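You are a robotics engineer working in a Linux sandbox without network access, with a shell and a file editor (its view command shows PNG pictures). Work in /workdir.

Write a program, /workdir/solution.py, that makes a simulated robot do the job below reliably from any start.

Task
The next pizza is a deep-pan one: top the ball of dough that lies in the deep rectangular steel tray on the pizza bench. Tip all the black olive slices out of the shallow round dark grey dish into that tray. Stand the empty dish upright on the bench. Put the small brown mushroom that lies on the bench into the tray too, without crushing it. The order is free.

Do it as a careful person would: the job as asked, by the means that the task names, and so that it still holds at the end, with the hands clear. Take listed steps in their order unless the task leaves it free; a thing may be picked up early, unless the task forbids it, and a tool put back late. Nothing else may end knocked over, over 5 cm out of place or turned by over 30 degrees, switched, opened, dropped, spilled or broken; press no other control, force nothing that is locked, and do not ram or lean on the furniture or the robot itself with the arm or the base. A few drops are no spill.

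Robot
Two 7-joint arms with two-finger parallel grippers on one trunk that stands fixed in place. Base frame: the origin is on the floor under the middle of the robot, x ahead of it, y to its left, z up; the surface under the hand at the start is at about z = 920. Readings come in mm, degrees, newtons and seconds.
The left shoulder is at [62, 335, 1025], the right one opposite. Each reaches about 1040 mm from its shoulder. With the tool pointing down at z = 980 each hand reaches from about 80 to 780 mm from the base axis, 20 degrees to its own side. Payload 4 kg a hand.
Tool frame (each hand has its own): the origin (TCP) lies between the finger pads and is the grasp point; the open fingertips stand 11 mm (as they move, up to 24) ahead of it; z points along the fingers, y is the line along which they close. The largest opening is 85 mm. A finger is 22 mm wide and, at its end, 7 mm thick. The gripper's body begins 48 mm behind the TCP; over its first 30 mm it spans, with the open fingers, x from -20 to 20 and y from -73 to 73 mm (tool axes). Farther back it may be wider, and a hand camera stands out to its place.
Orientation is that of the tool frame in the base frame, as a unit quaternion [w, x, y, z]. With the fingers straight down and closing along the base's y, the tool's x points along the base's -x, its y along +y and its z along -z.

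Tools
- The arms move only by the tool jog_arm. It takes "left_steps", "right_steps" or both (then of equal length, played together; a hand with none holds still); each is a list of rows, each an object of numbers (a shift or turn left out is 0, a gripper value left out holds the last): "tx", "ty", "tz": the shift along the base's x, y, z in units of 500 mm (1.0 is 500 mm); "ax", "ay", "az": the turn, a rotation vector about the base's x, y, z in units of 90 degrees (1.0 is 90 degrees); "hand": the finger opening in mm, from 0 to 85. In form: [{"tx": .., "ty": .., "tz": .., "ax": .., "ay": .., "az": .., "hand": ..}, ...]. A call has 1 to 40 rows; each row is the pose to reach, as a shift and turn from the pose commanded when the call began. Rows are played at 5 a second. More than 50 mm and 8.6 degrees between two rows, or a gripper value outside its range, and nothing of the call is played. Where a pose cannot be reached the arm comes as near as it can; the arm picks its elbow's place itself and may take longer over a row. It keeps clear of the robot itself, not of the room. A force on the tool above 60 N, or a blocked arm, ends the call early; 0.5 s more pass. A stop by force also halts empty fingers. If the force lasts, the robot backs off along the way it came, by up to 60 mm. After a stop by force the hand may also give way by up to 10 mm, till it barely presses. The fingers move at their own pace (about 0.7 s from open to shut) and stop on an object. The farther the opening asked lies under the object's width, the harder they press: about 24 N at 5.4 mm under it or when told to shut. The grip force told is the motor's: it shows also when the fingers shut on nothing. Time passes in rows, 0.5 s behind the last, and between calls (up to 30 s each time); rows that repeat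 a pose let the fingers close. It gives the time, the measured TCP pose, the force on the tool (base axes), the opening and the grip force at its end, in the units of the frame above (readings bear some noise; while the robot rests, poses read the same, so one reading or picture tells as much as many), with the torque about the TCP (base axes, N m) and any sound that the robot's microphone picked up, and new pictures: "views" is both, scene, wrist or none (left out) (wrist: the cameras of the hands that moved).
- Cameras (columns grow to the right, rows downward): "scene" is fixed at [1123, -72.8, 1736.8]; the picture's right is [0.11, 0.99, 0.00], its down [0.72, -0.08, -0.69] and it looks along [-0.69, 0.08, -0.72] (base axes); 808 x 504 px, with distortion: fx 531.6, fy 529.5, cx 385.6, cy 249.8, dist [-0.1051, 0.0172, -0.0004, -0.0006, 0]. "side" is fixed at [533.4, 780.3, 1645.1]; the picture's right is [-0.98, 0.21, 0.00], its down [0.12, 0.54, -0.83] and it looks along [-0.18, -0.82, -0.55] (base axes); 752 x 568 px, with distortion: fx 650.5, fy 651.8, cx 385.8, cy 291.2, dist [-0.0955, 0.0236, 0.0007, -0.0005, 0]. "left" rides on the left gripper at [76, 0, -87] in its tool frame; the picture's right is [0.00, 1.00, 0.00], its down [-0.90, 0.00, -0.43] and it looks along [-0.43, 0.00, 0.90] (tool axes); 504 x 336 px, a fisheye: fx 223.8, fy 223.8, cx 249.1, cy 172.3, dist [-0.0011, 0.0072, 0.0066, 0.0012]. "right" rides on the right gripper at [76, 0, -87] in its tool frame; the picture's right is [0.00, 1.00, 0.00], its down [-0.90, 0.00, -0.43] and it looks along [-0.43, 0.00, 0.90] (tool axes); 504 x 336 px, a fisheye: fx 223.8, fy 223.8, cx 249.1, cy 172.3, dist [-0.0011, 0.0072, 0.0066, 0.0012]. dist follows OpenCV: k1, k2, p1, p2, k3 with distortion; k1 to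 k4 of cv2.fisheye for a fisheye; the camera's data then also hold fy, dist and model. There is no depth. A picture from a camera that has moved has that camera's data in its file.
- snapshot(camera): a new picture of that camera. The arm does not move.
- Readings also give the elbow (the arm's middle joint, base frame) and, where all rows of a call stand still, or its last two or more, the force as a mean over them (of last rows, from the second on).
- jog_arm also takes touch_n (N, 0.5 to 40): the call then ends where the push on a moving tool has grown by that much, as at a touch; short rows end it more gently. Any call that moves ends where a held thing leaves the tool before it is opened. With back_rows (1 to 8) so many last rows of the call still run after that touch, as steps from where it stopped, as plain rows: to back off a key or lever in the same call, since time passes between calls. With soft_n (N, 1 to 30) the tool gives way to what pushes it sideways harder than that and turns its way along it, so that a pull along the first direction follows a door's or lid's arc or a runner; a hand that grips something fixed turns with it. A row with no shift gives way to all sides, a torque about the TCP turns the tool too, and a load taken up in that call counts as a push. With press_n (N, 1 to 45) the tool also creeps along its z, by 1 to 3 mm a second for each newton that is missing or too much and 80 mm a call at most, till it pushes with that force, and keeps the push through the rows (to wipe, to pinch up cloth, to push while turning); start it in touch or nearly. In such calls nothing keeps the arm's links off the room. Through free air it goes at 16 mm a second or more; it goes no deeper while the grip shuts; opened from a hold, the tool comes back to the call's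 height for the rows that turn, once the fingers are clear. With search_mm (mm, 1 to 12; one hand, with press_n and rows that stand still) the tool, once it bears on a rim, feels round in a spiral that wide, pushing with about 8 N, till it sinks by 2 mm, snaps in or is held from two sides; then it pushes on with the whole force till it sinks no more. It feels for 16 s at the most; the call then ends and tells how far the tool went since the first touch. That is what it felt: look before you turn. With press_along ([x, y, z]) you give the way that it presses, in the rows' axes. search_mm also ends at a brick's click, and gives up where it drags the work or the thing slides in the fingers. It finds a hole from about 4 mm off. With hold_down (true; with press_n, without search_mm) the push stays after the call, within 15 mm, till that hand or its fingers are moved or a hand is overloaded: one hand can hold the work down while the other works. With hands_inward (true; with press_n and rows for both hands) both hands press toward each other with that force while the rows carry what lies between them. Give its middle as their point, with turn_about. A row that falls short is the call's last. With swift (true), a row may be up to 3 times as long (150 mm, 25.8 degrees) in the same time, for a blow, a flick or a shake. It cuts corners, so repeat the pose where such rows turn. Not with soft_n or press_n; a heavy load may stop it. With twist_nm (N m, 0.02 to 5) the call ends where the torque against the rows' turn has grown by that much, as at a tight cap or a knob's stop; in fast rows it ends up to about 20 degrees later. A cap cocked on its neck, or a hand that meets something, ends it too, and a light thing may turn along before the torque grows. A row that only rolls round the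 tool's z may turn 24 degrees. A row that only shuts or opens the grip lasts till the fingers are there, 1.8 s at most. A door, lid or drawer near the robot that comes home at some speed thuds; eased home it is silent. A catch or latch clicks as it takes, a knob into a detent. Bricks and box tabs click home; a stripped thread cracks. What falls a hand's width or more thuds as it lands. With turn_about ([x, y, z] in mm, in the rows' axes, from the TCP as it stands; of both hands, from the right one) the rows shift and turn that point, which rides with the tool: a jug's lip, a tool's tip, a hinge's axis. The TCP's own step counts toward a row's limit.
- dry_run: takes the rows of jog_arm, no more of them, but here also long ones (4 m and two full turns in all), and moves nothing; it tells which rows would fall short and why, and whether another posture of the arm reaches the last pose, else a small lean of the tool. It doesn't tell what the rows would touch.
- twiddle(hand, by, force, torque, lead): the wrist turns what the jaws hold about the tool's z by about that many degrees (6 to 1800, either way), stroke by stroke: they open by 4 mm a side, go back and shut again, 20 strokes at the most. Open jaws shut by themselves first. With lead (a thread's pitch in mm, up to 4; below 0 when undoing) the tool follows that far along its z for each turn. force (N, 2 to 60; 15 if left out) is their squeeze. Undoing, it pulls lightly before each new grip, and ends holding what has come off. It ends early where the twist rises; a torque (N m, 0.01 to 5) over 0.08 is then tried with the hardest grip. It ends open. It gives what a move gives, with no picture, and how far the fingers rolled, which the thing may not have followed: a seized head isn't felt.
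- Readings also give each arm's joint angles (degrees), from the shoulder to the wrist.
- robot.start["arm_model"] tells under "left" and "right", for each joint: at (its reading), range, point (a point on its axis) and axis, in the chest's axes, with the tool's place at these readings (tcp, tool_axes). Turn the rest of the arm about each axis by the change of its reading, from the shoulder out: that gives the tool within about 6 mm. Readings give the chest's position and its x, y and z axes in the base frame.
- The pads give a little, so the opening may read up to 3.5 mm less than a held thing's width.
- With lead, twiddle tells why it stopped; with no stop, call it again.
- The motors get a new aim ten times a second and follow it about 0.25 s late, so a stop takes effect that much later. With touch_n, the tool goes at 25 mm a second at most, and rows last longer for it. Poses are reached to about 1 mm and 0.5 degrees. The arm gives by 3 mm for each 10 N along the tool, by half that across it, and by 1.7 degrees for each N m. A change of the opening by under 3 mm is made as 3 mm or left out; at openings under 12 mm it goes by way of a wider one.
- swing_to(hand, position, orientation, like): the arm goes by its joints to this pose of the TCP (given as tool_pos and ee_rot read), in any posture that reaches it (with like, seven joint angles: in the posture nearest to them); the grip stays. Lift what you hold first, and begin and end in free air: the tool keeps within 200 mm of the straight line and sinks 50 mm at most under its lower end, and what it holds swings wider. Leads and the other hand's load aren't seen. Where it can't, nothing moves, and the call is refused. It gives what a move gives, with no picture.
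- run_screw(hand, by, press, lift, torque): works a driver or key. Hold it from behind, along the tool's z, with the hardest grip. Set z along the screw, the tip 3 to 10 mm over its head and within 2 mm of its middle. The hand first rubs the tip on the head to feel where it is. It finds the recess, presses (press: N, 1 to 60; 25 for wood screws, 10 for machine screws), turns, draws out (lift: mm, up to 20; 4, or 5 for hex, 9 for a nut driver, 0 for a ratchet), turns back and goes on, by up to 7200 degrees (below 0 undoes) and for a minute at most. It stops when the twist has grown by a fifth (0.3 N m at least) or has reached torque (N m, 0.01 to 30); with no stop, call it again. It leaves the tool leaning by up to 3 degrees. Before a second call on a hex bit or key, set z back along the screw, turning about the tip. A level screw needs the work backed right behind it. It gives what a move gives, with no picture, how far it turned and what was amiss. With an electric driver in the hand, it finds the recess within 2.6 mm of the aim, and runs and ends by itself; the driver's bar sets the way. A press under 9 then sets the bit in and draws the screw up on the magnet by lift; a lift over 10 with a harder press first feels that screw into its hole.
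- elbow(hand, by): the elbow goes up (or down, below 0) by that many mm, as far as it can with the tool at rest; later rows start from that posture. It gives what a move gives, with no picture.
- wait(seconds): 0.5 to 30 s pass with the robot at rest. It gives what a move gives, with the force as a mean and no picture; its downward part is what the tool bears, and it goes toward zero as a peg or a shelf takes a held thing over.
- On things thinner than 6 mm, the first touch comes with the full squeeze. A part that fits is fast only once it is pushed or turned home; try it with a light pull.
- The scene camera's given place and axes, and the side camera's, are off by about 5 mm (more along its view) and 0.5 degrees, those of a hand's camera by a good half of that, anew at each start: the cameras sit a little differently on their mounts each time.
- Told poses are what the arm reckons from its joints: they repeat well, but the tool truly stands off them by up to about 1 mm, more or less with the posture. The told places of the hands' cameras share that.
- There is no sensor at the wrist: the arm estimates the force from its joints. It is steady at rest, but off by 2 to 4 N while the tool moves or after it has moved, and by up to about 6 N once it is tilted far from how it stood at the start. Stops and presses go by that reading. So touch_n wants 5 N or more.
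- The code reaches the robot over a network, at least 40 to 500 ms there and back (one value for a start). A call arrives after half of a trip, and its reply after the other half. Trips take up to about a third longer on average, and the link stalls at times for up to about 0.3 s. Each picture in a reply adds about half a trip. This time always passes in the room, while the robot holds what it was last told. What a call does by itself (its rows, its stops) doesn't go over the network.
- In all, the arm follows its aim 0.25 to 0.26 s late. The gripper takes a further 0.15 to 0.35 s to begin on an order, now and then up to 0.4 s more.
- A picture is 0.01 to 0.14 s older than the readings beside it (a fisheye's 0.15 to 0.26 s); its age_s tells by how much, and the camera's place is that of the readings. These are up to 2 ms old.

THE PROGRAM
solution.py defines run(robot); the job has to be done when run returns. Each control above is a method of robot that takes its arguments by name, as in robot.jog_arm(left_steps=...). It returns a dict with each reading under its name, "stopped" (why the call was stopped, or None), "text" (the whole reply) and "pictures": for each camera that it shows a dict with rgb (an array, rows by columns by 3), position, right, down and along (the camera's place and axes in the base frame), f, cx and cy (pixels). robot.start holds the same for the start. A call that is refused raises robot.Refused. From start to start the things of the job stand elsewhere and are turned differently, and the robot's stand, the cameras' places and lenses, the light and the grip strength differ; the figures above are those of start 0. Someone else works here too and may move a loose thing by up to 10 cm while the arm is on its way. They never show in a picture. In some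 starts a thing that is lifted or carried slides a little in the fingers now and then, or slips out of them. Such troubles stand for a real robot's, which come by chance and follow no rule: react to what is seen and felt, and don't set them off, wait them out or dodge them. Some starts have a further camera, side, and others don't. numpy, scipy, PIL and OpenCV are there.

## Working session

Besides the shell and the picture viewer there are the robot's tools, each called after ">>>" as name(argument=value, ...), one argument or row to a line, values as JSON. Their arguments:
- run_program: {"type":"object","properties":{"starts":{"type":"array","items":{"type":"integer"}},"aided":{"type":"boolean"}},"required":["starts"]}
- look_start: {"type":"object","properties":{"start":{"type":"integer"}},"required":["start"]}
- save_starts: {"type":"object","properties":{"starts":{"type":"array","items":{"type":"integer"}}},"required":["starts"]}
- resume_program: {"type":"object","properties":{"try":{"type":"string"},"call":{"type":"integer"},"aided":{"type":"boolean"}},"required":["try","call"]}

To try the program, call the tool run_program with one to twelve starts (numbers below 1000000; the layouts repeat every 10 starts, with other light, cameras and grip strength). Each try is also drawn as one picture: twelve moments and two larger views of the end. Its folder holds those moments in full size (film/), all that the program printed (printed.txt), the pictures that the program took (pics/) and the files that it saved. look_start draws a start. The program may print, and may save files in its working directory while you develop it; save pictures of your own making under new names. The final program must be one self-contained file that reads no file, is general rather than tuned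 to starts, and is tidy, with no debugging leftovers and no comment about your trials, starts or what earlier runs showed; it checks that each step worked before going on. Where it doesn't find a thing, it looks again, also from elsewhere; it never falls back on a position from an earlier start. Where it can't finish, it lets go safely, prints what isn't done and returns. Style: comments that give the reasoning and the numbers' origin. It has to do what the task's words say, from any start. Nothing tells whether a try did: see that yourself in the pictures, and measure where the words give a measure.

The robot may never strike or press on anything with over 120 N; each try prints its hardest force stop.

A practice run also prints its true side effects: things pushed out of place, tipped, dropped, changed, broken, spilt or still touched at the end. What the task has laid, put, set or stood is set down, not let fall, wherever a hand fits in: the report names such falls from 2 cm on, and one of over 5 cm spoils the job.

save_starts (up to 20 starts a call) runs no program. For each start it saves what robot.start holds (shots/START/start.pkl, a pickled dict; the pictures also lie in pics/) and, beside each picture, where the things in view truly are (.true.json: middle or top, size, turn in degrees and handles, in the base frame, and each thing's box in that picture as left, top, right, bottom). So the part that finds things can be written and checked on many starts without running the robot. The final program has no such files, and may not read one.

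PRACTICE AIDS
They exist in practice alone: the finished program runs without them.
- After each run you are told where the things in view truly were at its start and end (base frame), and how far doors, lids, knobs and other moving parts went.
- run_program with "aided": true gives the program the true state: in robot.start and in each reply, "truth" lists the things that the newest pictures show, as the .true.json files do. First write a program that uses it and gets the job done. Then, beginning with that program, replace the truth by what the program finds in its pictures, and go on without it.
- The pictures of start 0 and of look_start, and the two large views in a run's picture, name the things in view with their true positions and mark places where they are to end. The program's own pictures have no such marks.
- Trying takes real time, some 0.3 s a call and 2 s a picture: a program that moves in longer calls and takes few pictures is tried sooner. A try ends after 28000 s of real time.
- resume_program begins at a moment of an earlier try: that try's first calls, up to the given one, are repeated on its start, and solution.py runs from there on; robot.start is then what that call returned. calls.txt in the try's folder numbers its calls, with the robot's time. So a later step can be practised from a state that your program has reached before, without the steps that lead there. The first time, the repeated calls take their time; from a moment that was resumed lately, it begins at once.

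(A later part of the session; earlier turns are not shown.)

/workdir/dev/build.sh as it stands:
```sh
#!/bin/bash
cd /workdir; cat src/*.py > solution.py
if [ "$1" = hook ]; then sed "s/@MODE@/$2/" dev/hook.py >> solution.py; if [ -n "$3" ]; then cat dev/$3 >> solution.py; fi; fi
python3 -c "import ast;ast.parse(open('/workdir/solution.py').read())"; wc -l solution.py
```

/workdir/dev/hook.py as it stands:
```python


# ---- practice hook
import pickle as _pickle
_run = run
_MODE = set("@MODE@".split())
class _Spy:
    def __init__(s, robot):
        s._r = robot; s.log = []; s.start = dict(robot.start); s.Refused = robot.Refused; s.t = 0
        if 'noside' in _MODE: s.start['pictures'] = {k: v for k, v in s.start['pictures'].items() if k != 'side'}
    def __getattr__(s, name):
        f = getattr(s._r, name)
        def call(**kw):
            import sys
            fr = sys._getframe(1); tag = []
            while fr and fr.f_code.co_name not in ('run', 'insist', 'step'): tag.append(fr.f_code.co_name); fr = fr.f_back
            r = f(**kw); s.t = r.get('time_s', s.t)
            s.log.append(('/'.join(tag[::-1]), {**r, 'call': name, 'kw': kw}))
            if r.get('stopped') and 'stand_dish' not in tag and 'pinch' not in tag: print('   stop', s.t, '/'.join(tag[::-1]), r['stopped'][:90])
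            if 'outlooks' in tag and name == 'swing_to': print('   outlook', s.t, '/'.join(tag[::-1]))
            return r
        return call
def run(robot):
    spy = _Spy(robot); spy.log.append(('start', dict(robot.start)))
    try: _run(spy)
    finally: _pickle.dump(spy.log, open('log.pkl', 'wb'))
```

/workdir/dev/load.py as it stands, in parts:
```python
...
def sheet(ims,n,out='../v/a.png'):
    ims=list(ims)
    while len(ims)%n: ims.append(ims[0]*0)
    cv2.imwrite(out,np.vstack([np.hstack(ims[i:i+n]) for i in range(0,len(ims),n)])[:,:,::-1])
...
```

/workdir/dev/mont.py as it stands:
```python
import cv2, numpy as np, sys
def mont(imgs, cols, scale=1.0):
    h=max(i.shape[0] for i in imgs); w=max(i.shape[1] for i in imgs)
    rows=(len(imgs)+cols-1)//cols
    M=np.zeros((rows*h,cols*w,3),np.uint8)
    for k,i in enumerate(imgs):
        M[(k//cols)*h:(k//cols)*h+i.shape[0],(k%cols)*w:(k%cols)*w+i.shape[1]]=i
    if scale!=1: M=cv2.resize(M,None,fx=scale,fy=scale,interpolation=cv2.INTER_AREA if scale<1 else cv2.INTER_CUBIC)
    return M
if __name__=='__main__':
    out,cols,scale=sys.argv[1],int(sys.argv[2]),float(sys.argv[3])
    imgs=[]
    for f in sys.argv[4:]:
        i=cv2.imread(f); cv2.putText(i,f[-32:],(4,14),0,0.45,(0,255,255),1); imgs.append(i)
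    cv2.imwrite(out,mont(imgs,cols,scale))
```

```bash
cd /workdir; cp -r src dev/src_v5; dev/build.sh; python3 -m pyflakes solution.py 2>/dev/null; awk 'length>120' solution.py | wc -l; grep -n -i "truth\|pickle\|open(\|start [0-9]\|trial\|earlier" solution.py; for d in runs/042_* runs/033_* runs/030_*; do ls $d/pics | grep -q side || echo "no side: $d"; done; ls runs/042_start50 runs/042_start50/film
```

```text
1063 solution.py
0
runs/042_start50:
calls.txt
film
film.png
log.pkl
pics
printed.txt
solution.py

runs/042_start50/film:
00_0s.png
01_11s.png
02_31s.png
03_48s.png
04_58s.png
05_72s.png
06_97s.png
07_113s.png
08_126s.png
09_147s.png
10_168s.png
11_183s.png
```

>>> run_program(
  starts=[60,61,62,63,64,65,66,67,68,69],
)

```text
start 60: the program ran to its end; ended at 214 s after 122 calls; force stops 0; side effects: none; picture: runs/047_start60/film.png
truly, at the start (base frame, mm): stoneware dish middle [376.0, -92.0, 943.0], turned 98.0 degrees; dough tray middle [660.0, -30.0, 970.0], turned 90.0 degrees; pizza bench top [677.0, -360.0, 920.0], turned 90.0 degrees; mushroom middle [316.0, 215.0, 942.0], turned -165.0 degrees
truly, at the end (base frame, mm): stoneware dish middle [378.0, -91.0, 943.0], turned 98.0 degrees; dough tray middle [660.0, -30.0, 970.0], turned 90.0 degrees; pizza bench top [677.0, -360.0, 920.0], turned 90.0 degrees; mushroom middle [616.0, 30.0, 946.0], turned -68.0 degrees; sauce ladle middle [365.0, 460.0, 950.0], turned 98.0 degrees; serving spoon middle [455.0, 450.0, 931.0], turned 93.0 degrees; kitchen scale tare button middle [549.0, 420.0, 939.0], slid to -0.0 (shut 0.0, open 2.0); baking paper middle [565.0, -403.0, 924.0], its own corners [[732.0, -565.0, 971.0], [733.0, -246.0, 970.0], [388.0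, -228.0, 920.0], [388.0, -576.0, 921.0]], 100% lying open; pizza middle [568.0, -398.0, 923.0]; pepper strip middle [591.0, -514.0, 929.0]; kitchen scale middle [635.0, 475.0, 929.0], turned -90.0 degrees
truly, parts that move: kitchen scale tare button slides from 0 (shut) to 2 (open) mm: -0 at the start, -0 to -0 on the way, -0 at the end; top bench unit drawer slides from 0 (shut) to 475 (open) mm: 0 at the start, 0 to 0 on the way, 0 at the end
Done: finding the tray with the dough
Done: putting the mushroom into the tray
Done: emptying the dish into the tray and standing it back
Done: taking the left hand away
Done: taking the right hand away

start 61: the program ran to its end; ended at 168 s after 126 calls; force stops 0; side effects: none; picture: runs/047_start61/film.png
truly, at the start (base frame, mm): stoneware dish middle [350.0, -113.0, 943.0], turned 90.0 degrees; dough tray middle [610.0, -30.0, 970.0], turned 90.0 degrees; pizza bench top [627.0, -360.0, 920.0], turned 90.0 degrees; mushroom middle [337.0, 120.0, 942.0], turned 158.0 degrees
truly, at the end (base frame, mm): stoneware dish middle [349.0, -112.0, 943.0], turned 90.0 degrees; dough tray middle [610.0, -30.0, 970.0], turned 90.0 degrees; pizza bench top [627.0, -360.0, 920.0], turned 90.0 degrees; mushroom middle [561.0, 31.0, 946.0], turned -95.0 degrees; sauce ladle middle [315.0, 460.0, 950.0], turned 98.0 degrees; serving spoon middle [405.0, 450.0, 931.0], turned 93.0 degrees; kitchen scale tare button middle [499.0, 420.0, 939.0], slid to -0.0 (shut 0.0, open 2.0); baking paper middle [515.0, -403.0, 924.0], its own corners [[682.0, -565.0, 971.0], [683.0, -247.0, 970.0], [338.0, -228.0, 920.0], [338.0, -576.0, 921.0]], 100% lying open; pizza middle [518.0, -398.0, 923.0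]; pepper strip middle [541.0, -515.0, 929.0]; kitchen scale middle [585.0, 475.0, 929.0], turned -90.0 degrees
truly, parts that move: kitchen scale tare button slides from 0 (shut) to 2 (open) mm: -0 at the start, -0 to -0 on the way, -0 at the end; top bench unit drawer slides from 0 (shut) to 475 (open) mm: 0 at the start, 0 to 0 on the way, 0 at the end
Done: finding the tray with the dough
Done: putting the mushroom into the tray
Done: emptying the dish into the tray and standing it back
Done: taking the left hand away
Done: taking the right hand away

start 62: the program ran to its end; ended at 142 s after 126 calls; force stops 0; side effects: none; picture: runs/047_start62/film.png
truly, at the start (base frame, mm): stoneware dish middle [450.0, -63.0, 943.0], turned 90.0 degrees; dough tray middle [710.0, 20.0, 970.0], turned 90.0 degrees; pizza bench top [727.0, -310.0, 920.0], turned 90.0 degrees; mushroom middle [639.0, 264.0, 942.0], turned -174.0 degrees
truly, at the end (base frame, mm): stoneware dish middle [455.0, -64.0, 943.0], turned 90.0 degrees; dough tray middle [710.0, 20.0, 970.0], turned 90.0 degrees; pizza bench top [727.0, -310.0, 920.0], turned 90.0 degrees; mushroom middle [669.0, 82.0, 946.0], turned 111.0 degrees; sauce ladle middle [415.0, 510.0, 950.0], turned 98.0 degrees; serving spoon middle [505.0, 500.0, 931.0], turned 93.0 degrees; kitchen scale tare button middle [599.0, 470.0, 939.0], slid to -0.0 (shut 0.0, open 2.0); baking paper middle [615.0, -353.0, 924.0], its own corners [[782.0, -515.0, 971.0], [783.0, -197.0, 970.0], [438.0, -178.0, 920.0], [438.0, -526.0, 921.0]], 100% lying open; pizza middle [618.0, -348.0, 923.0]; pepper strip middle [641.0, -465.0, 929.0]
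truly, parts that move: kitchen scale tare button slides from 0 (shut) to 2 (open) mm: -0 at the start, -0 to -0 on the way, -0 at the end; top bench unit drawer slides from 0 (shut) to 475 (open) mm: 0 at the start, 0 to 0 on the way, 0 at the end
Done: finding the tray with the dough
Done: putting the mushroom into the tray
Done: emptying the dish into the tray and standing it back
Done: taking the left hand away
Done: taking the right hand away

start 63: the program ran to its end; ended at 152 s after 127 calls; force stops 0; side effects: none; picture: runs/047_start63/film.png
truly, at the start (base frame, mm): stoneware dish middle [400.0, -63.0, 943.0], turned 90.0 degrees; dough tray middle [660.0, 20.0, 970.0], turned 90.0 degrees; pizza bench top [677.0, -310.0, 920.0], turned 90.0 degrees; mushroom middle [479.0, 99.0, 942.0], turned -42.0 degrees
truly, at the end (base frame, mm): stoneware dish middle [403.0, -63.0, 943.0], turned 90.0 degrees; dough tray middle [660.0, 20.0, 970.0], turned 90.0 degrees; pizza bench top [677.0, -310.0, 920.0], turned 90.0 degrees; mushroom middle [633.0, 71.0, 944.0], turned 74.0 degrees; sauce ladle middle [365.0, 510.0, 950.0], turned 98.0 degrees; serving spoon middle [455.0, 500.0, 931.0], turned 93.0 degrees; kitchen scale tare button middle [549.0, 470.0, 939.0], slid to -0.0 (shut 0.0, open 2.0); baking paper middle [565.0, -353.0, 924.0], its own corners [[732.0, -515.0, 971.0], [733.0, -197.0, 970.0], [388.0, -178.0, 920.0], [388.0, -526.0, 921.0]], 100% lying open; pizza middle [568.0, -348.0, 923.0]; pepper strip middle [591.0, -465.0, 929.0]; kitchen scale middle [635.0, 525.0, 929.0], turned -90.0 degrees
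truly, parts that move: kitchen scale tare button slides from 0 (shut) to 2 (open) mm: -0 at the start, -0 to -0 on the way, -0 at the end; top bench unit drawer slides from 0 (shut) to 475 (open) mm: 0 at the start, 0 to 0 on the way, 0 at the end
Done: finding the tray with the dough
Done: putting the mushroom into the tray
Done: emptying the dish into the tray and standing it back
Done: taking the left hand away
Done: taking the right hand away

start 64: the program ran to its end; ended at 139 s after 122 calls; force stops 0; side effects: none; picture: runs/047_start64/film.png
truly, at the start (base frame, mm): stoneware dish middle [395.0, -13.0, 943.0], turned -2.0 degrees; dough tray middle [660.0, 20.0, 970.0], turned 90.0 degrees; pizza bench top [677.0, -310.0, 920.0], turned 90.0 degrees; mushroom middle [587.0, 264.0, 942.0], turned 2.0 degrees
truly, at the end (base frame, mm): stoneware dish middle [403.0, -9.0, 943.0], turned 3.0 degrees; dough tray middle [660.0, 20.0, 970.0], turned 90.0 degrees; pizza bench top [677.0, -310.0, 920.0], turned 90.0 degrees; mushroom middle [618.0, 80.0, 946.0], turned -77.0 degrees; sauce ladle middle [365.0, 510.0, 950.0], turned 98.0 degrees; serving spoon middle [455.0, 500.0, 931.0], turned 93.0 degrees; kitchen scale tare button middle [549.0, 470.0, 939.0], slid to -0.0 (shut 0.0, open 2.0); baking paper middle [565.0, -353.0, 924.0], its own corners [[732.0, -515.0, 971.0], [733.0, -197.0, 970.0], [388.0, -178.0, 920.0], [388.0, -526.0, 921.0]], 100% lying open; pizza middle [568.0, -348.0, 923.0]; pepper strip middle [591.0, -465.0, 929.0]; kitchen scale middle [635.0, 525.0, 929.0], turned -90.0 degrees
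truly, parts that move: kitchen scale tare button slides from 0 (shut) to 2 (open) mm: -0 at the start, -0 to -0 on the way, -0 at the end; top bench unit drawer slides from 0 (shut) to 475 (open) mm: 0 at the start, 0 to 0 on the way, 0 at the end
Done: finding the tray with the dough
Done: putting the mushroom into the tray
Done: emptying the dish into the tray and standing it back
Done: taking the left hand away
Done: taking the right hand away

start 65: the program ran to its end; ended at 159 s after 133 calls; force stops 0; side effects: none; picture: runs/047_start65/film.png
truly, at the start (base frame, mm): stoneware dish middle [400.0, -63.0, 943.0], turned 90.0 degrees; dough tray middle [660.0, 20.0, 970.0], turned 90.0 degrees; pizza bench top [677.0, -310.0, 920.0], turned 90.0 degrees; mushroom middle [481.0, 229.0, 942.0], turned 111.0 degrees
truly, at the end (base frame, mm): stoneware dish middle [404.0, -63.0, 943.0], turned 90.0 degrees; dough tray middle [660.0, 20.0, 970.0], turned 90.0 degrees; pizza bench top [677.0, -310.0, 920.0], turned 90.0 degrees; mushroom middle [633.0, 91.0, 946.0], turned 122.0 degrees; sauce ladle middle [365.0, 510.0, 950.0], turned 98.0 degrees; serving spoon middle [455.0, 500.0, 931.0], turned 93.0 degrees; kitchen scale tare button middle [549.0, 470.0, 939.0], slid to -0.0 (shut 0.0, open 2.0); baking paper middle [565.0, -353.0, 924.0], its own corners [[732.0, -515.0, 971.0], [733.0, -197.0, 970.0], [388.0, -178.0, 920.0], [388.0, -526.0, 921.0]], 100% lying open; pizza middle [568.0, -348.0, 923.0]; pepper strip middle [591.0, -465.0, 929.0]; kitchen scale middle [635.0, 525.0, 929.0], turned -90.0 degrees
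truly, parts that move: kitchen scale tare button slides from 0 (shut) to 2 (open) mm: -0 at the start, -0 to -0 on the way, -0 at the end; top bench unit drawer slides from 0 (shut) to 475 (open) mm: 0 at the start, 0 to 0 on the way, 0 at the end
Done: finding the tray with the dough
Done: putting the mushroom into the tray
Done: emptying the dish into the tray and standing it back
Done: taking the left hand away
Done: taking the right hand away

start 66: the program ran to its end; ended at 186 s after 125 calls; force stops 0; side effects: none; picture: runs/047_start66/film.png
truly, at the start (base frame, mm): stoneware dish middle [350.0, -63.0, 943.0], turned 90.0 degrees; dough tray middle [610.0, 20.0, 970.0], turned 90.0 degrees; pizza bench top [627.0, -310.0, 920.0], turned 90.0 degrees; mushroom middle [420.0, 89.0, 942.0], turned -61.0 degrees; pizza middle [518.0, -348.0, 923.0]; baking paper middle [515.0, -353.0, 924.0], its own corners [[682.0, -515.0, 971.0], [683.0, -197.0, 970.0], [338.0, -178.0, 920.0], [338.0, -526.0, 921.0]], 100% lying open
truly, at the end (base frame, mm): stoneware dish middle [348.0, -63.0, 943.0], turned 90.0 degrees; dough tray middle [610.0, 20.0, 970.0], turned 90.0 degrees; pizza bench top [627.0, -310.0, 920.0], turned 90.0 degrees; mushroom middle [586.0, 91.0, 946.0], turned 20.0 degrees; sauce ladle middle [315.0, 510.0, 950.0], turned 98.0 degrees; kitchen scale tare button middle [499.0, 470.0, 939.0], slid to -0.0 (shut 0.0, open 2.0); baking paper middle [515.0, -353.0, 924.0], its own corners [[682.0, -515.0, 971.0], [683.0, -197.0, 970.0], [338.0, -178.0, 920.0], [338.0, -526.0, 921.0]], 100% lying open; pizza middle [518.0, -348.0, 923.0]; serving spoon middle [405.0, 500.0, 931.0], turned 93.0 degrees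; pepper strip middle [541.0, -465.0, 929.0]; kitchen scale middle [585.0, 525.0, 929.0], turned -90.0 degrees
truly, parts that move: kitchen scale tare button slides from 0 (shut) to 2 (open) mm: -0 at the start, -0 to -0 on the way, -0 at the end; top bench unit drawer slides from 0 (shut) to 475 (open) mm: 0 at the start, 0 to 0 on the way, 0 at the end
Done: finding the tray with the dough
Done: putting the mushroom into the tray
Done: emptying the dish into the tray and standing it back
Done: taking the left hand away
Done: taking the right hand away

start 67: the program ran to its end; ended at 133 s after 125 calls; force stops 0; side effects: none; picture: runs/047_start67/film.png
truly, at the start (base frame, mm): stoneware dish middle [354.0, 25.0, 943.0], turned -173.0 degrees; dough tray middle [610.0, 20.0, 970.0], turned 90.0 degrees; pizza bench top [627.0, -310.0, 920.0], turned 90.0 degrees; mushroom middle [278.0, 220.0, 942.0], turned 56.0 degrees; pizza middle [518.0, -348.0, 923.0]; baking paper middle [515.0, -353.0, 924.0], its own corners [[682.0, -515.0, 971.0], [683.0, -197.0, 970.0], [338.0, -178.0, 920.0], [338.0, -526.0, 921.0]], 100% lying open
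truly, at the end (base frame, mm): stoneware dish middle [353.0, 28.0, 943.0], turned -170.0 degrees; dough tray middle [610.0, 20.0, 970.0], turned 90.0 degrees; pizza bench top [627.0, -310.0, 920.0], turned 90.0 degrees; mushroom middle [590.0, 93.0, 946.0], turned 99.0 degrees; sauce ladle middle [315.0, 510.0, 950.0], turned 98.0 degrees; kitchen scale tare button middle [499.0, 470.0, 939.0], slid to -0.0 (shut 0.0, open 2.0); baking paper middle [515.0, -353.0, 924.0], its own corners [[682.0, -515.0, 971.0], [683.0, -197.0, 970.0], [338.0, -178.0, 920.0], [338.0, -526.0, 921.0]], 100% lying open; pizza middle [518.0, -348.0, 923.0]; serving spoon middle [405.0, 500.0, 931.0], turned 93.0 degrees; pepper strip middle [541.0, -465.0, 929.0]; kitchen scale middle [585.0, 525.0, 929.0], turned -90.0 degrees
truly, parts that move: kitchen scale tare button slides from 0 (shut) to 2 (open) mm: -0 at the start, -0 to -0 on the way, -0 at the end; top bench unit drawer slides from 0 (shut) to 475 (open) mm: 0 at the start, 0 to 0 on the way, 0 at the end
Done: finding the tray with the dough
Done: putting the mushroom into the tray
Done: emptying the dish into the tray and standing it back
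Done: taking the left hand away
Done: taking the right hand away

start 68: the program ran to its end; ended at 185 s after 128 calls; force stops 0; side effects: none; picture: runs/047_start68/film.png
truly, at the start (base frame, mm): stoneware dish middle [400.0, -113.0, 943.0], turned 90.0 degrees; dough tray middle [660.0, -30.0, 970.0], turned 90.0 degrees; pizza bench top [677.0, -360.0, 920.0], turned 90.0 degrees; mushroom middle [434.0, 214.0, 942.0], turned -161.0 degrees
truly, at the end (base frame, mm): stoneware dish middle [398.0, -111.0, 943.0], turned 90.0 degrees; dough tray middle [660.0, -30.0, 970.0], turned 90.0 degrees; pizza bench top [677.0, -360.0, 920.0], turned 90.0 degrees; mushroom middle [637.0, 36.0, 946.0], turned -129.0 degrees; sauce ladle middle [365.0, 460.0, 950.0], turned 98.0 degrees; serving spoon middle [455.0, 450.0, 931.0], turned 93.0 degrees; kitchen scale tare button middle [549.0, 420.0, 939.0], slid to -0.0 (shut 0.0, open 2.0); baking paper middle [565.0, -403.0, 924.0], its own corners [[732.0, -565.0, 971.0], [733.0, -247.0, 970.0], [388.0, -228.0, 920.0], [388.0, -576.0, 921.0]], 100% lying open; pizza middle [568.0, -398.0, 923.0]; pepper strip middle [591.0, -515.0, 929.0]; kitchen scale middle [635.0, 475.0, 929.0], turned -90.0 degrees
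truly, parts that move: kitchen scale tare button slides from 0 (shut) to 2 (open) mm: -0 at the start, -0 to -0 on the way, -0 at the end; top bench unit drawer slides from 0 (shut) to 475 (open) mm: 0 at the start, 0 to 0 on the way, 0 at the end
Done: finding the tray with the dough
Done: putting the mushroom into the tray
Done: emptying the dish into the tray and standing it back
Done: taking the left hand away
Done: taking the right hand away

start 69: the program ran to its end; ended at 336 s after 197 calls; force stops 0; side effects: none; picture: runs/047_start69/film.png
truly, at the start (base frame, mm): stoneware dish middle [450.0, -13.0, 943.0], turned 90.0 degrees; dough tray middle [710.0, 70.0, 970.0], turned 90.0 degrees; pizza bench top [727.0, -260.0, 920.0], turned 90.0 degrees; mushroom middle [667.0, 273.0, 942.0], turned -83.0 degrees; baking paper middle [615.0, -303.0, 924.0], its own corners [[782.0, -465.0, 971.0], [783.0, -147.0, 970.0], [438.0, -128.0, 920.0], [438.0, -476.0, 921.0]], 100% lying open; pizza middle [618.0, -298.0, 923.0]; pepper strip middle [641.0, -415.0, 929.0]; top bench unit drawer middle [578.0, -240.0, 744.0], slid to 0.0 (shut 0.0, open 475.0)
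truly, at the end (base frame, mm): stoneware dish middle [457.0, -14.0, 943.0], turned 90.0 degrees; dough tray middle [710.0, 70.0, 970.0], turned 90.0 degrees; pizza bench top [727.0, -260.0, 920.0], turned 90.0 degrees; mushroom middle [681.0, 117.0, 944.0], turned -128.0 degrees; sauce ladle middle [415.0, 560.0, 950.0], turned 98.0 degrees; serving spoon middle [505.0, 550.0, 931.0], turned 93.0 degrees; baking paper middle [615.0, -303.0, 924.0], its own corners [[782.0, -465.0, 971.0], [783.0, -147.0, 970.0], [438.0, -128.0, 920.0], [438.0, -476.0, 921.0]], 100% lying open; kitchen scale tare button middle [599.0, 520.0, 939.0], slid to -0.0 (shut 0.0, open 2.0); pizza middle [618.0, -298.0, 923.0]; pepper strip middle [641.0, -415.0, 929.0]
truly, parts that move: top bench unit drawer slides from 0 (shut) to 475 (open) mm: 0 at the start, 0 to 0 on the way, 0 at the end; kitchen scale tare button slides from 0 (shut) to 2 (open) mm: -0 at the start, -0 to -0 on the way, -0 at the end
Done: finding the tray with the dough
Done: putting the mushroom into the tray
Done: emptying the dish into the tray and standing it back
Done: taking the left hand away
Done: taking the right hand away
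```

```bash
cd /workdir/dev; ls ../runs/047_start69/pics | head -8; ls ../runs/047_start69/pics | wc -l; ls ../runs/047_start69/pics | grep png | tr '\n' ' '; cat > t45.py <<'E'
from load import *
# the last picture of each fixed camera, seen from above
ims=[]
for d in sorted(glob.glob(f'/workdir/runs/{sys.argv[1]}')):
    f=sorted(glob.glob(d+'/film/*.png'))[-1]; im=cv2.imread(f)[:,:,::-1]; print(im.shape,end=' ')
    im=cv2.resize(im,(560,int(560*im.shape[0]/im.shape[1])),interpolation=cv2.INTER_AREA).copy(); cv2.putText(im,d[-11:],(5,15),0,0.5,(255,255,0),1); ims.append(im)
h=max(i.shape[0] for i in ims); sheet([np.pad(i,((0,h-i.shape[0]),(0,0),(0,0))) for i in ims],3)
E
python3 t45.py '047_*'
```

```text
000_left.json
000_left.png
000_right.json
000_right.png
000_scene.json
000_scene.png
000_side.json
000_side.png
196
000_left.png 000_right.png 000_scene.png 000_side.png 001_scene.png 002_side.png 003_left.png 004_right.png 013_left.png 016_left.png 018_left.png 020_left.png 021_left.png 024_left.png 053_left.png 056_left.png 058_left.png 062_scene.png 063_side.png 064_left.png 066_scene.png 067_side.png 068_left.png 070_scene.png 071_side.png 072_left.png 073_left.png 080_scene.png 081_side.png 082_left.png 090_left.png 093_left.png 095_left.png 097_left.png 105_left.png 106_scene.png 107_side.png 108_left.png 110_left.png 113_left.png 114_scene.png 115_side.png 116_left.png 118_left.png 119_scene.png 120_side.png 121_left.png 123_left.png 124_scene.png 125_side.png 126_left.png 131_left.png 135_left.png 136_scene.png 137_side.png 138_left.png 140_left.png 142_left.png 145_left.png 151_scene.png 152_side.png 153_left.png 155_left.png 156_left.png 164_left.png 166_left.png 168_left.png 170_left.png 177_left.png 178_scene.png 179_side.png 180_left.png 182_left.png 184_left.png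 185_scene.png 186_side.png 187_left.png 189_left.png 190_scene.png 191_side.png 192_left.png 194_left.png 195_scene.png 196_side.png 197_left.png 201_left.png 205_left.png 206_scene.png 207_side.png 208_left.png 210_left.png 212_left.png 214_left.png 220_scene.png 221_side.png 222_left.png 224_left.png 225_left.png (400, 640, 3) (400, 640, 3) (400, 640, 3) (400, 640, 3) (400, 640, 3) (400, 640, 3) (400, 640, 3) (400, 640, 3) (400, 640, 3) (400, 640, 3) 
```

View /workdir/runs/047_start69/film.png

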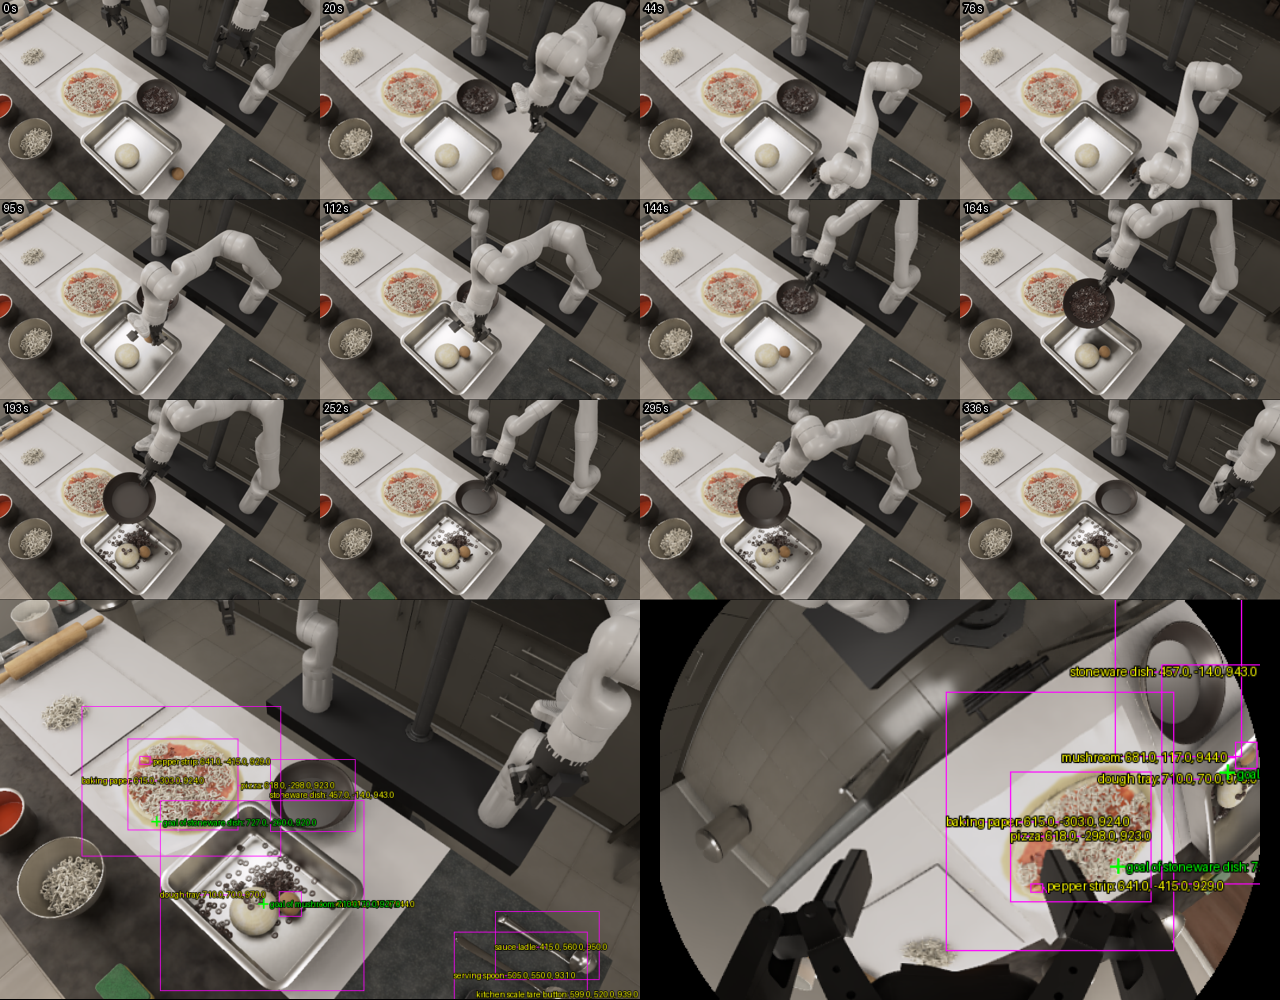

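```bash
cd /workdir; ls runs/047_start69/pics | tail -60; cat runs/047_start69/printed.txt; cat dev/t45.py; cat dev/load.py
```

```text
177_left.json
177_left.png
178_scene.json
178_scene.png
179_side.json
179_side.png
180_left.json
180_left.png
182_left.json
182_left.png
184_left.json
184_left.png
185_scene.json
185_scene.png
186_side.json
186_side.png
187_left.json
187_left.png
189_left.json
189_left.png
190_scene.json
190_scene.png
191_side.json
191_side.png
192_left.json
192_left.png
194_left.json
194_left.png
195_scene.json
195_scene.png
196_side.json
196_side.png
197_left.json
197_left.png
201_left.json
201_left.png
205_left.json
205_left.png
206_scene.json
206_scene.png
207_side.json
207_side.png
208_left.json
208_left.png
210_left.json
210_left.png
212_left.json
212_left.png
214_left.json
214_left.png
220_scene.json
220_scene.png
221_side.json
221_side.png
222_left.json
222_left.png
224_left.json
224_left.png
225_left.json
225_left.png
Done: finding the tray with the dough
Done: putting the mushroom into the tray
Done: emptying the dish into the tray and standing it back
Done: taking the left hand away
Done: taking the right hand away
from load import *
# the last picture of each fixed camera, seen from above
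ims=[]
for d in sorted(glob.glob(f'/workdir/runs/{sys.argv[1]}')):
    f=sorted(glob.glob(d+'/film/*.png'))[-1]; im=cv2.imread(f)[:,:,::-1]; print(im.shape,end=' ')
    im=cv2.resize(im,(560,int(560*im.shape[0]/im.shape[1])),interpolation=cv2.INTER_AREA).copy(); cv2.putText(im,d[-11:],(5,15),0,0.5,(255,255,0),1); ims.append(im)
h=max(i.shape[0] for i in ims); sheet([np.pad(i,((0,h-i.shape[0]),(0,0),(0,0))) for i in ims],3)
import glob,json,pickle,sys
sys.path.insert(0,'/workdir/dev')
from mont import mont
for f in sorted(glob.glob('/workdir/src/*.py')): exec(compile(open(f).read(),f,'exec'))
def q2R(q): return Rotation.from_quat([q[1],q[2],q[3],q[0]]).as_matrix()
def views_of(rep):
    out={}
    for n,p in rep.get('pictures',{}).items():
        if n in('left','right'): out[n]=View(p,0,(np.array(rep[n+'_tool_pos']),q2R(rep[n+'_ee_rot'])),rep[n+'_width'])
        else: out[n]=View(p)
    return out
def shot(i):
    s=pickle.load(open(f'/workdir/shots/{i}/start.pkl','rb')); t={}
    for f in glob.glob(f'/workdir/shots/{i}/pics/000_*.true.json'):
        for x in json.load(open(f))['things']: t[x['name']]=x
    return s,t
def truth(rep): return {t['name']:t for t in (rep['truth']['things'] if isinstance(rep['truth'],dict) else rep['truth'])}

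def logs(pat='*'):
    for f in sorted(glob.glob(f'/workdir/runs/{pat}/log.pkl')):
        last={}
        for tag,rep in pickle.load(open(f,'rb')):
            if not isinstance(rep,dict): continue
            last={**last,'pictures':{},**rep}; yield f.split('/')[-2],tag,last
def oscore(view, dish):
    inside = np.zeros_like(view.free)
    cv2.fillPoly(inside, [view.project(place(dish, circle(DISH_RADIUS - 14)[0])).astype(np.int32)], 1)
    size = 4 * view.camera["f"] / np.linalg.norm(place(dish, -DISH_HEIGHT * Z) - view.position)  # 4 mm
    down, right = np.gradient(view.grey - ndimage.gaussian_filter(view.grey, size / 2))
    slope = (right + 1j * down) * (inside & view.free)
    field = slope ** 2 / (np.abs(slope) ** 2 + EDGE ** 2)
    e = ndimage.gaussian_filter(np.abs(field), size) - np.abs(ndimage.gaussian_filter(field, size))
    return e,inside
def sheet(ims,n,out='../v/a.png'):
    ims=list(ims)
    while len(ims)%n: ims.append(ims[0]*0)
    cv2.imwrite(out,np.vstack([np.hstack(ims[i:i+n]) for i in range(0,len(ims),n)])[:,:,::-1])
class RH: sign=-1
```

View /workdir/v/a.png

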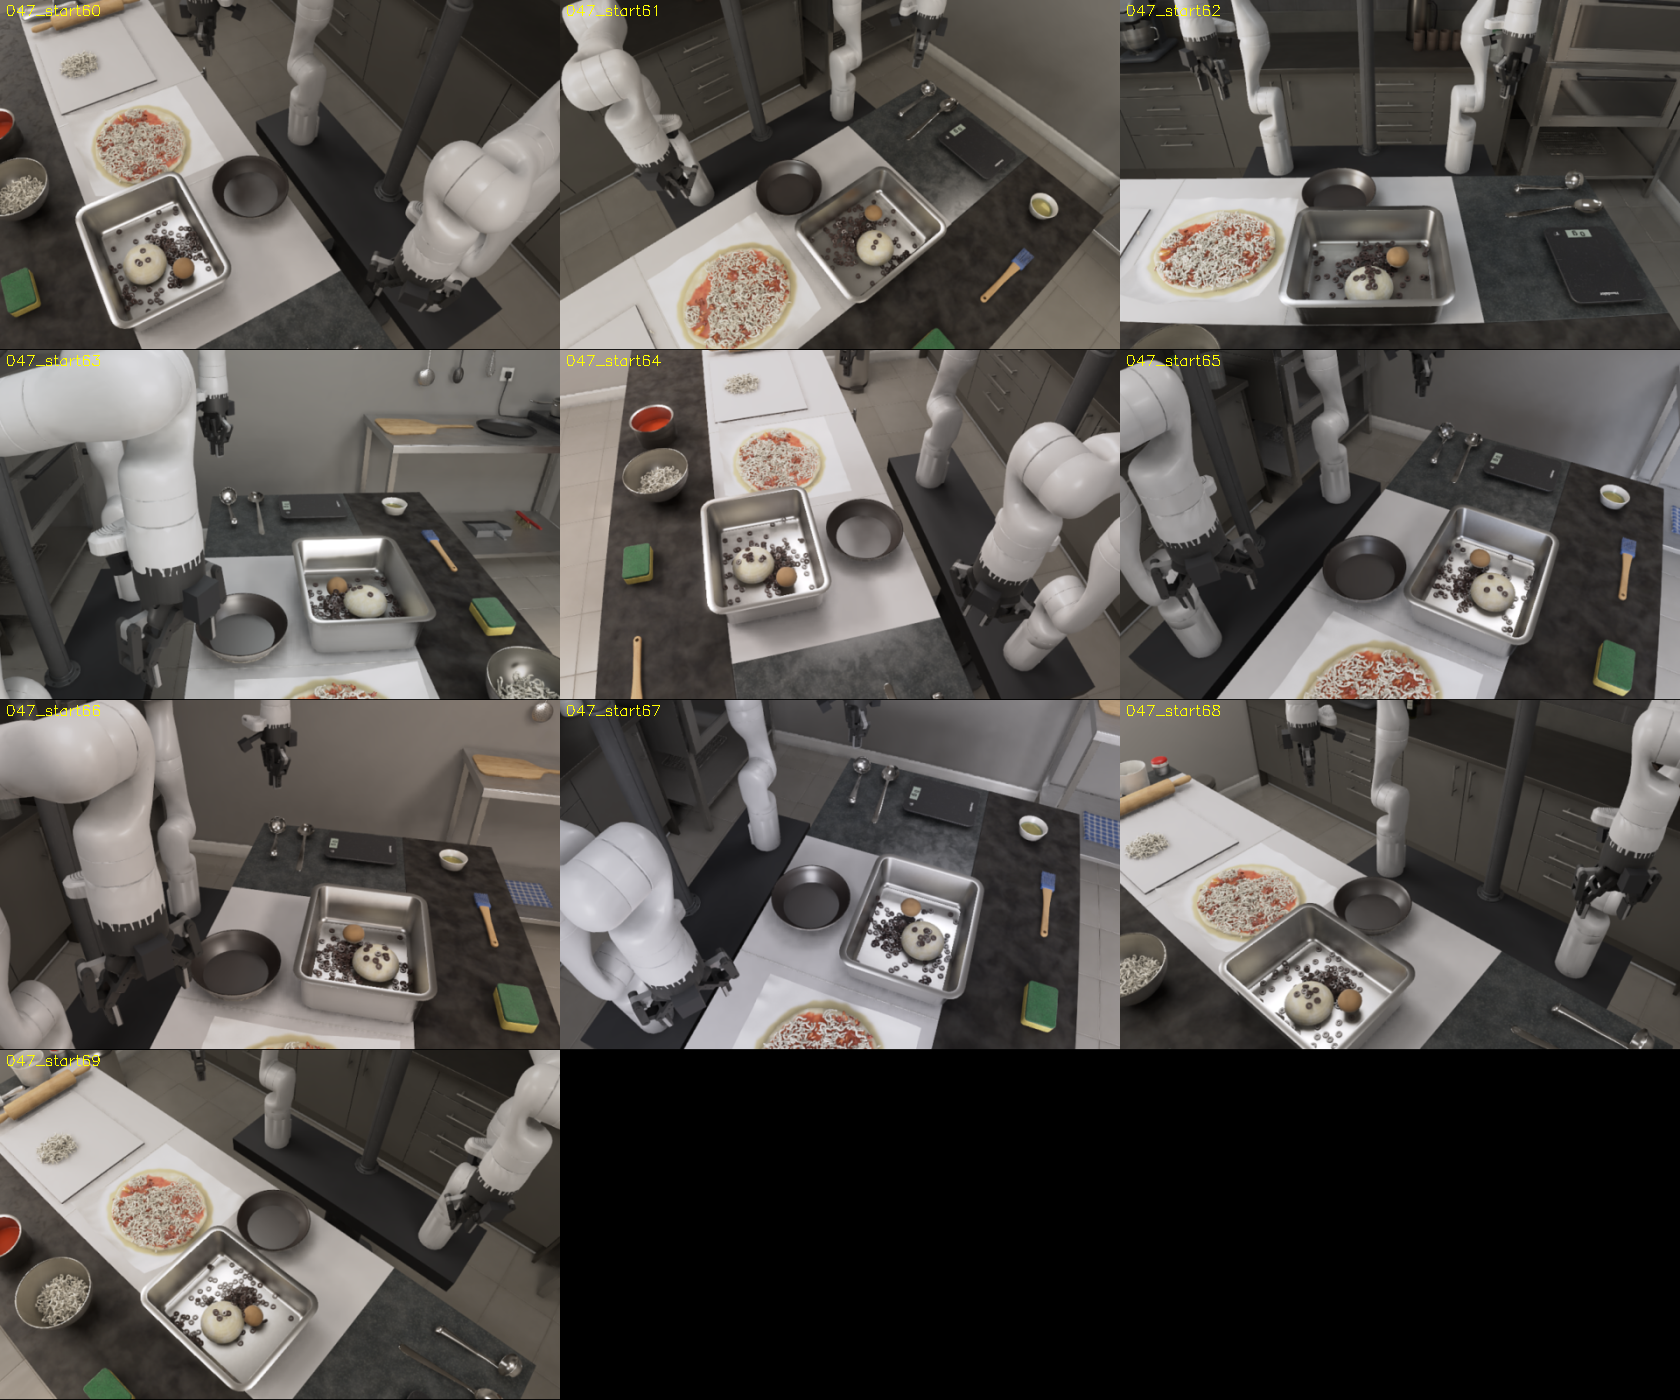

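```bash
cd /workdir/dev; cat > t50.py <<'E'
from load import *
ims=[]
for n in ['135','155','156','224','225']:
    im=cv2.imread(f'/workdir/runs/047_start69/pics/{n}_left.png')[:,:,::-1]
    im=np.clip(255*(im/255.)**0.6,0,255).astype(np.uint8)
    im=cv2.resize(im,None,fx=1.6,fy=1.6,interpolation=cv2.INTER_CUBIC).copy(); cv2.putText(im,n,(5,15),0,0.5,(255,255,0),1); ims.append(im)
sheet(ims,2)
E
python3 t50.py; grep -n "def olives_in" -A32 ../solution.py; grep -n "def dish_is_empty" -A30 ../solution.py
```

```text
416:def olives_in(view, dish):
417-    """Whether olives lie in the dish: small rings have fine edges that run every way, which
418-    neither the glaze's soft highlights nor the one sharp edge round its floor have."""
419-    inside = np.zeros_like(view.free)
420-    cv2.fillPoly(inside, [view.project(place(dish, circle(DISH_RADIUS - 14)[0])).astype(np.int32)], 1)
421-    size = 4 * view.camera["f"] / np.linalg.norm(place(dish, -DISH_HEIGHT * Z) - view.position)  # 4 mm
422-    down, right = np.gradient(view.grey - ndimage.gaussian_filter(view.grey, size / 2))
423-    slope = (right + 1j * down) * (inside & view.free)
424-    field = slope ** 2 / (np.abs(slope) ** 2 + EDGE ** 2)
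425-    every_way = ndimage.gaussian_filter(np.abs(field), size) - np.abs(ndimage.gaussian_filter(field, size))
426-    return every_way.max() > 0.45  # a single slice gives 0.6, the bare dish up to 0.3
427-
428-
429-# ---------------------------------------------------------------- the arms
430-
431-SAFE_Z = TRAY_Z + 70    # from here up a hand, also with the mushroom in it, passes over everything
432-PINCH_Z = BENCH_Z + 32  # the cap's widest part then lies on the pads, 15 mm above the fingertips
433-
434-
435-class Hand:
436-    """One arm with its gripper and its camera."""
437-
438-    def __init__(self, robot, side):
439-        self.robot, self.side, self.reply = robot, side, robot.start
440-        self.sign = 1 if side == "left" else -1
441-        self.parked = False
442-        self.still_holds = None  # while something is carried: a test for whether it is still there
443-        self.camera_offset = np.zeros(3)  # in the tool's frame
444-        model = robot.start["arm_model"][side]
445-        shoulder, elbow, wrist = np.array(model["point"])[[1, 3, 5]]
446-        self.shoulder = robot.start["chest position"] + shoulder @ robot.start["chest axes"]
447-        self.length = np.linalg.norm(model["tcp"] - wrist)
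448-        # 35 mm short of a straight arm, where the joints would race.
1020:    def dish_is_empty(self):
1021-        """Look into the dish from above; its rim is found only if it stands upright on the bench."""
1022-        hand = next((hand for hand in self.hands if not hand.parked), self.right)
1023-
1024-        def plan():  # with the camera about over the middle, the fingers hide nothing of it
1025-            over = hand.downward(np.r_[self.at["dish"], SAFE_Z + 30], hand.twist(hand.pose()))
1026-            return [shifted(over, -50 * over[1][:, 0])]
1027-
1028-        self.search("dish")
1029-        self.close_in(hand, "dish", plan, lambda near: dish_up_close(hand.view(), near))
1030-        return not olives_in(hand.view(), standing(self.at["dish"]))
1031-
1032-    # -------- the whole
1033-
1034-    def insist(self, action, is_done):
1035-        """Do a step, look whether it is done, and repeat it if not."""
1036-        for _ in range(4):
1037-            try:
1038-                action()
1039-            except (Trouble, self.robot.Refused) as trouble:
1040-                print("Broke off:", trouble)
1041-            if is_done():
1042-                return
1043-        raise Trouble("four attempts failed")
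1044-
1045-
1046-def run(robot):
1047-    def step(name, action, *arguments):
1048-        try:
1049-            action(*arguments)
1050-        except (Trouble, robot.Refused) as trouble:
```

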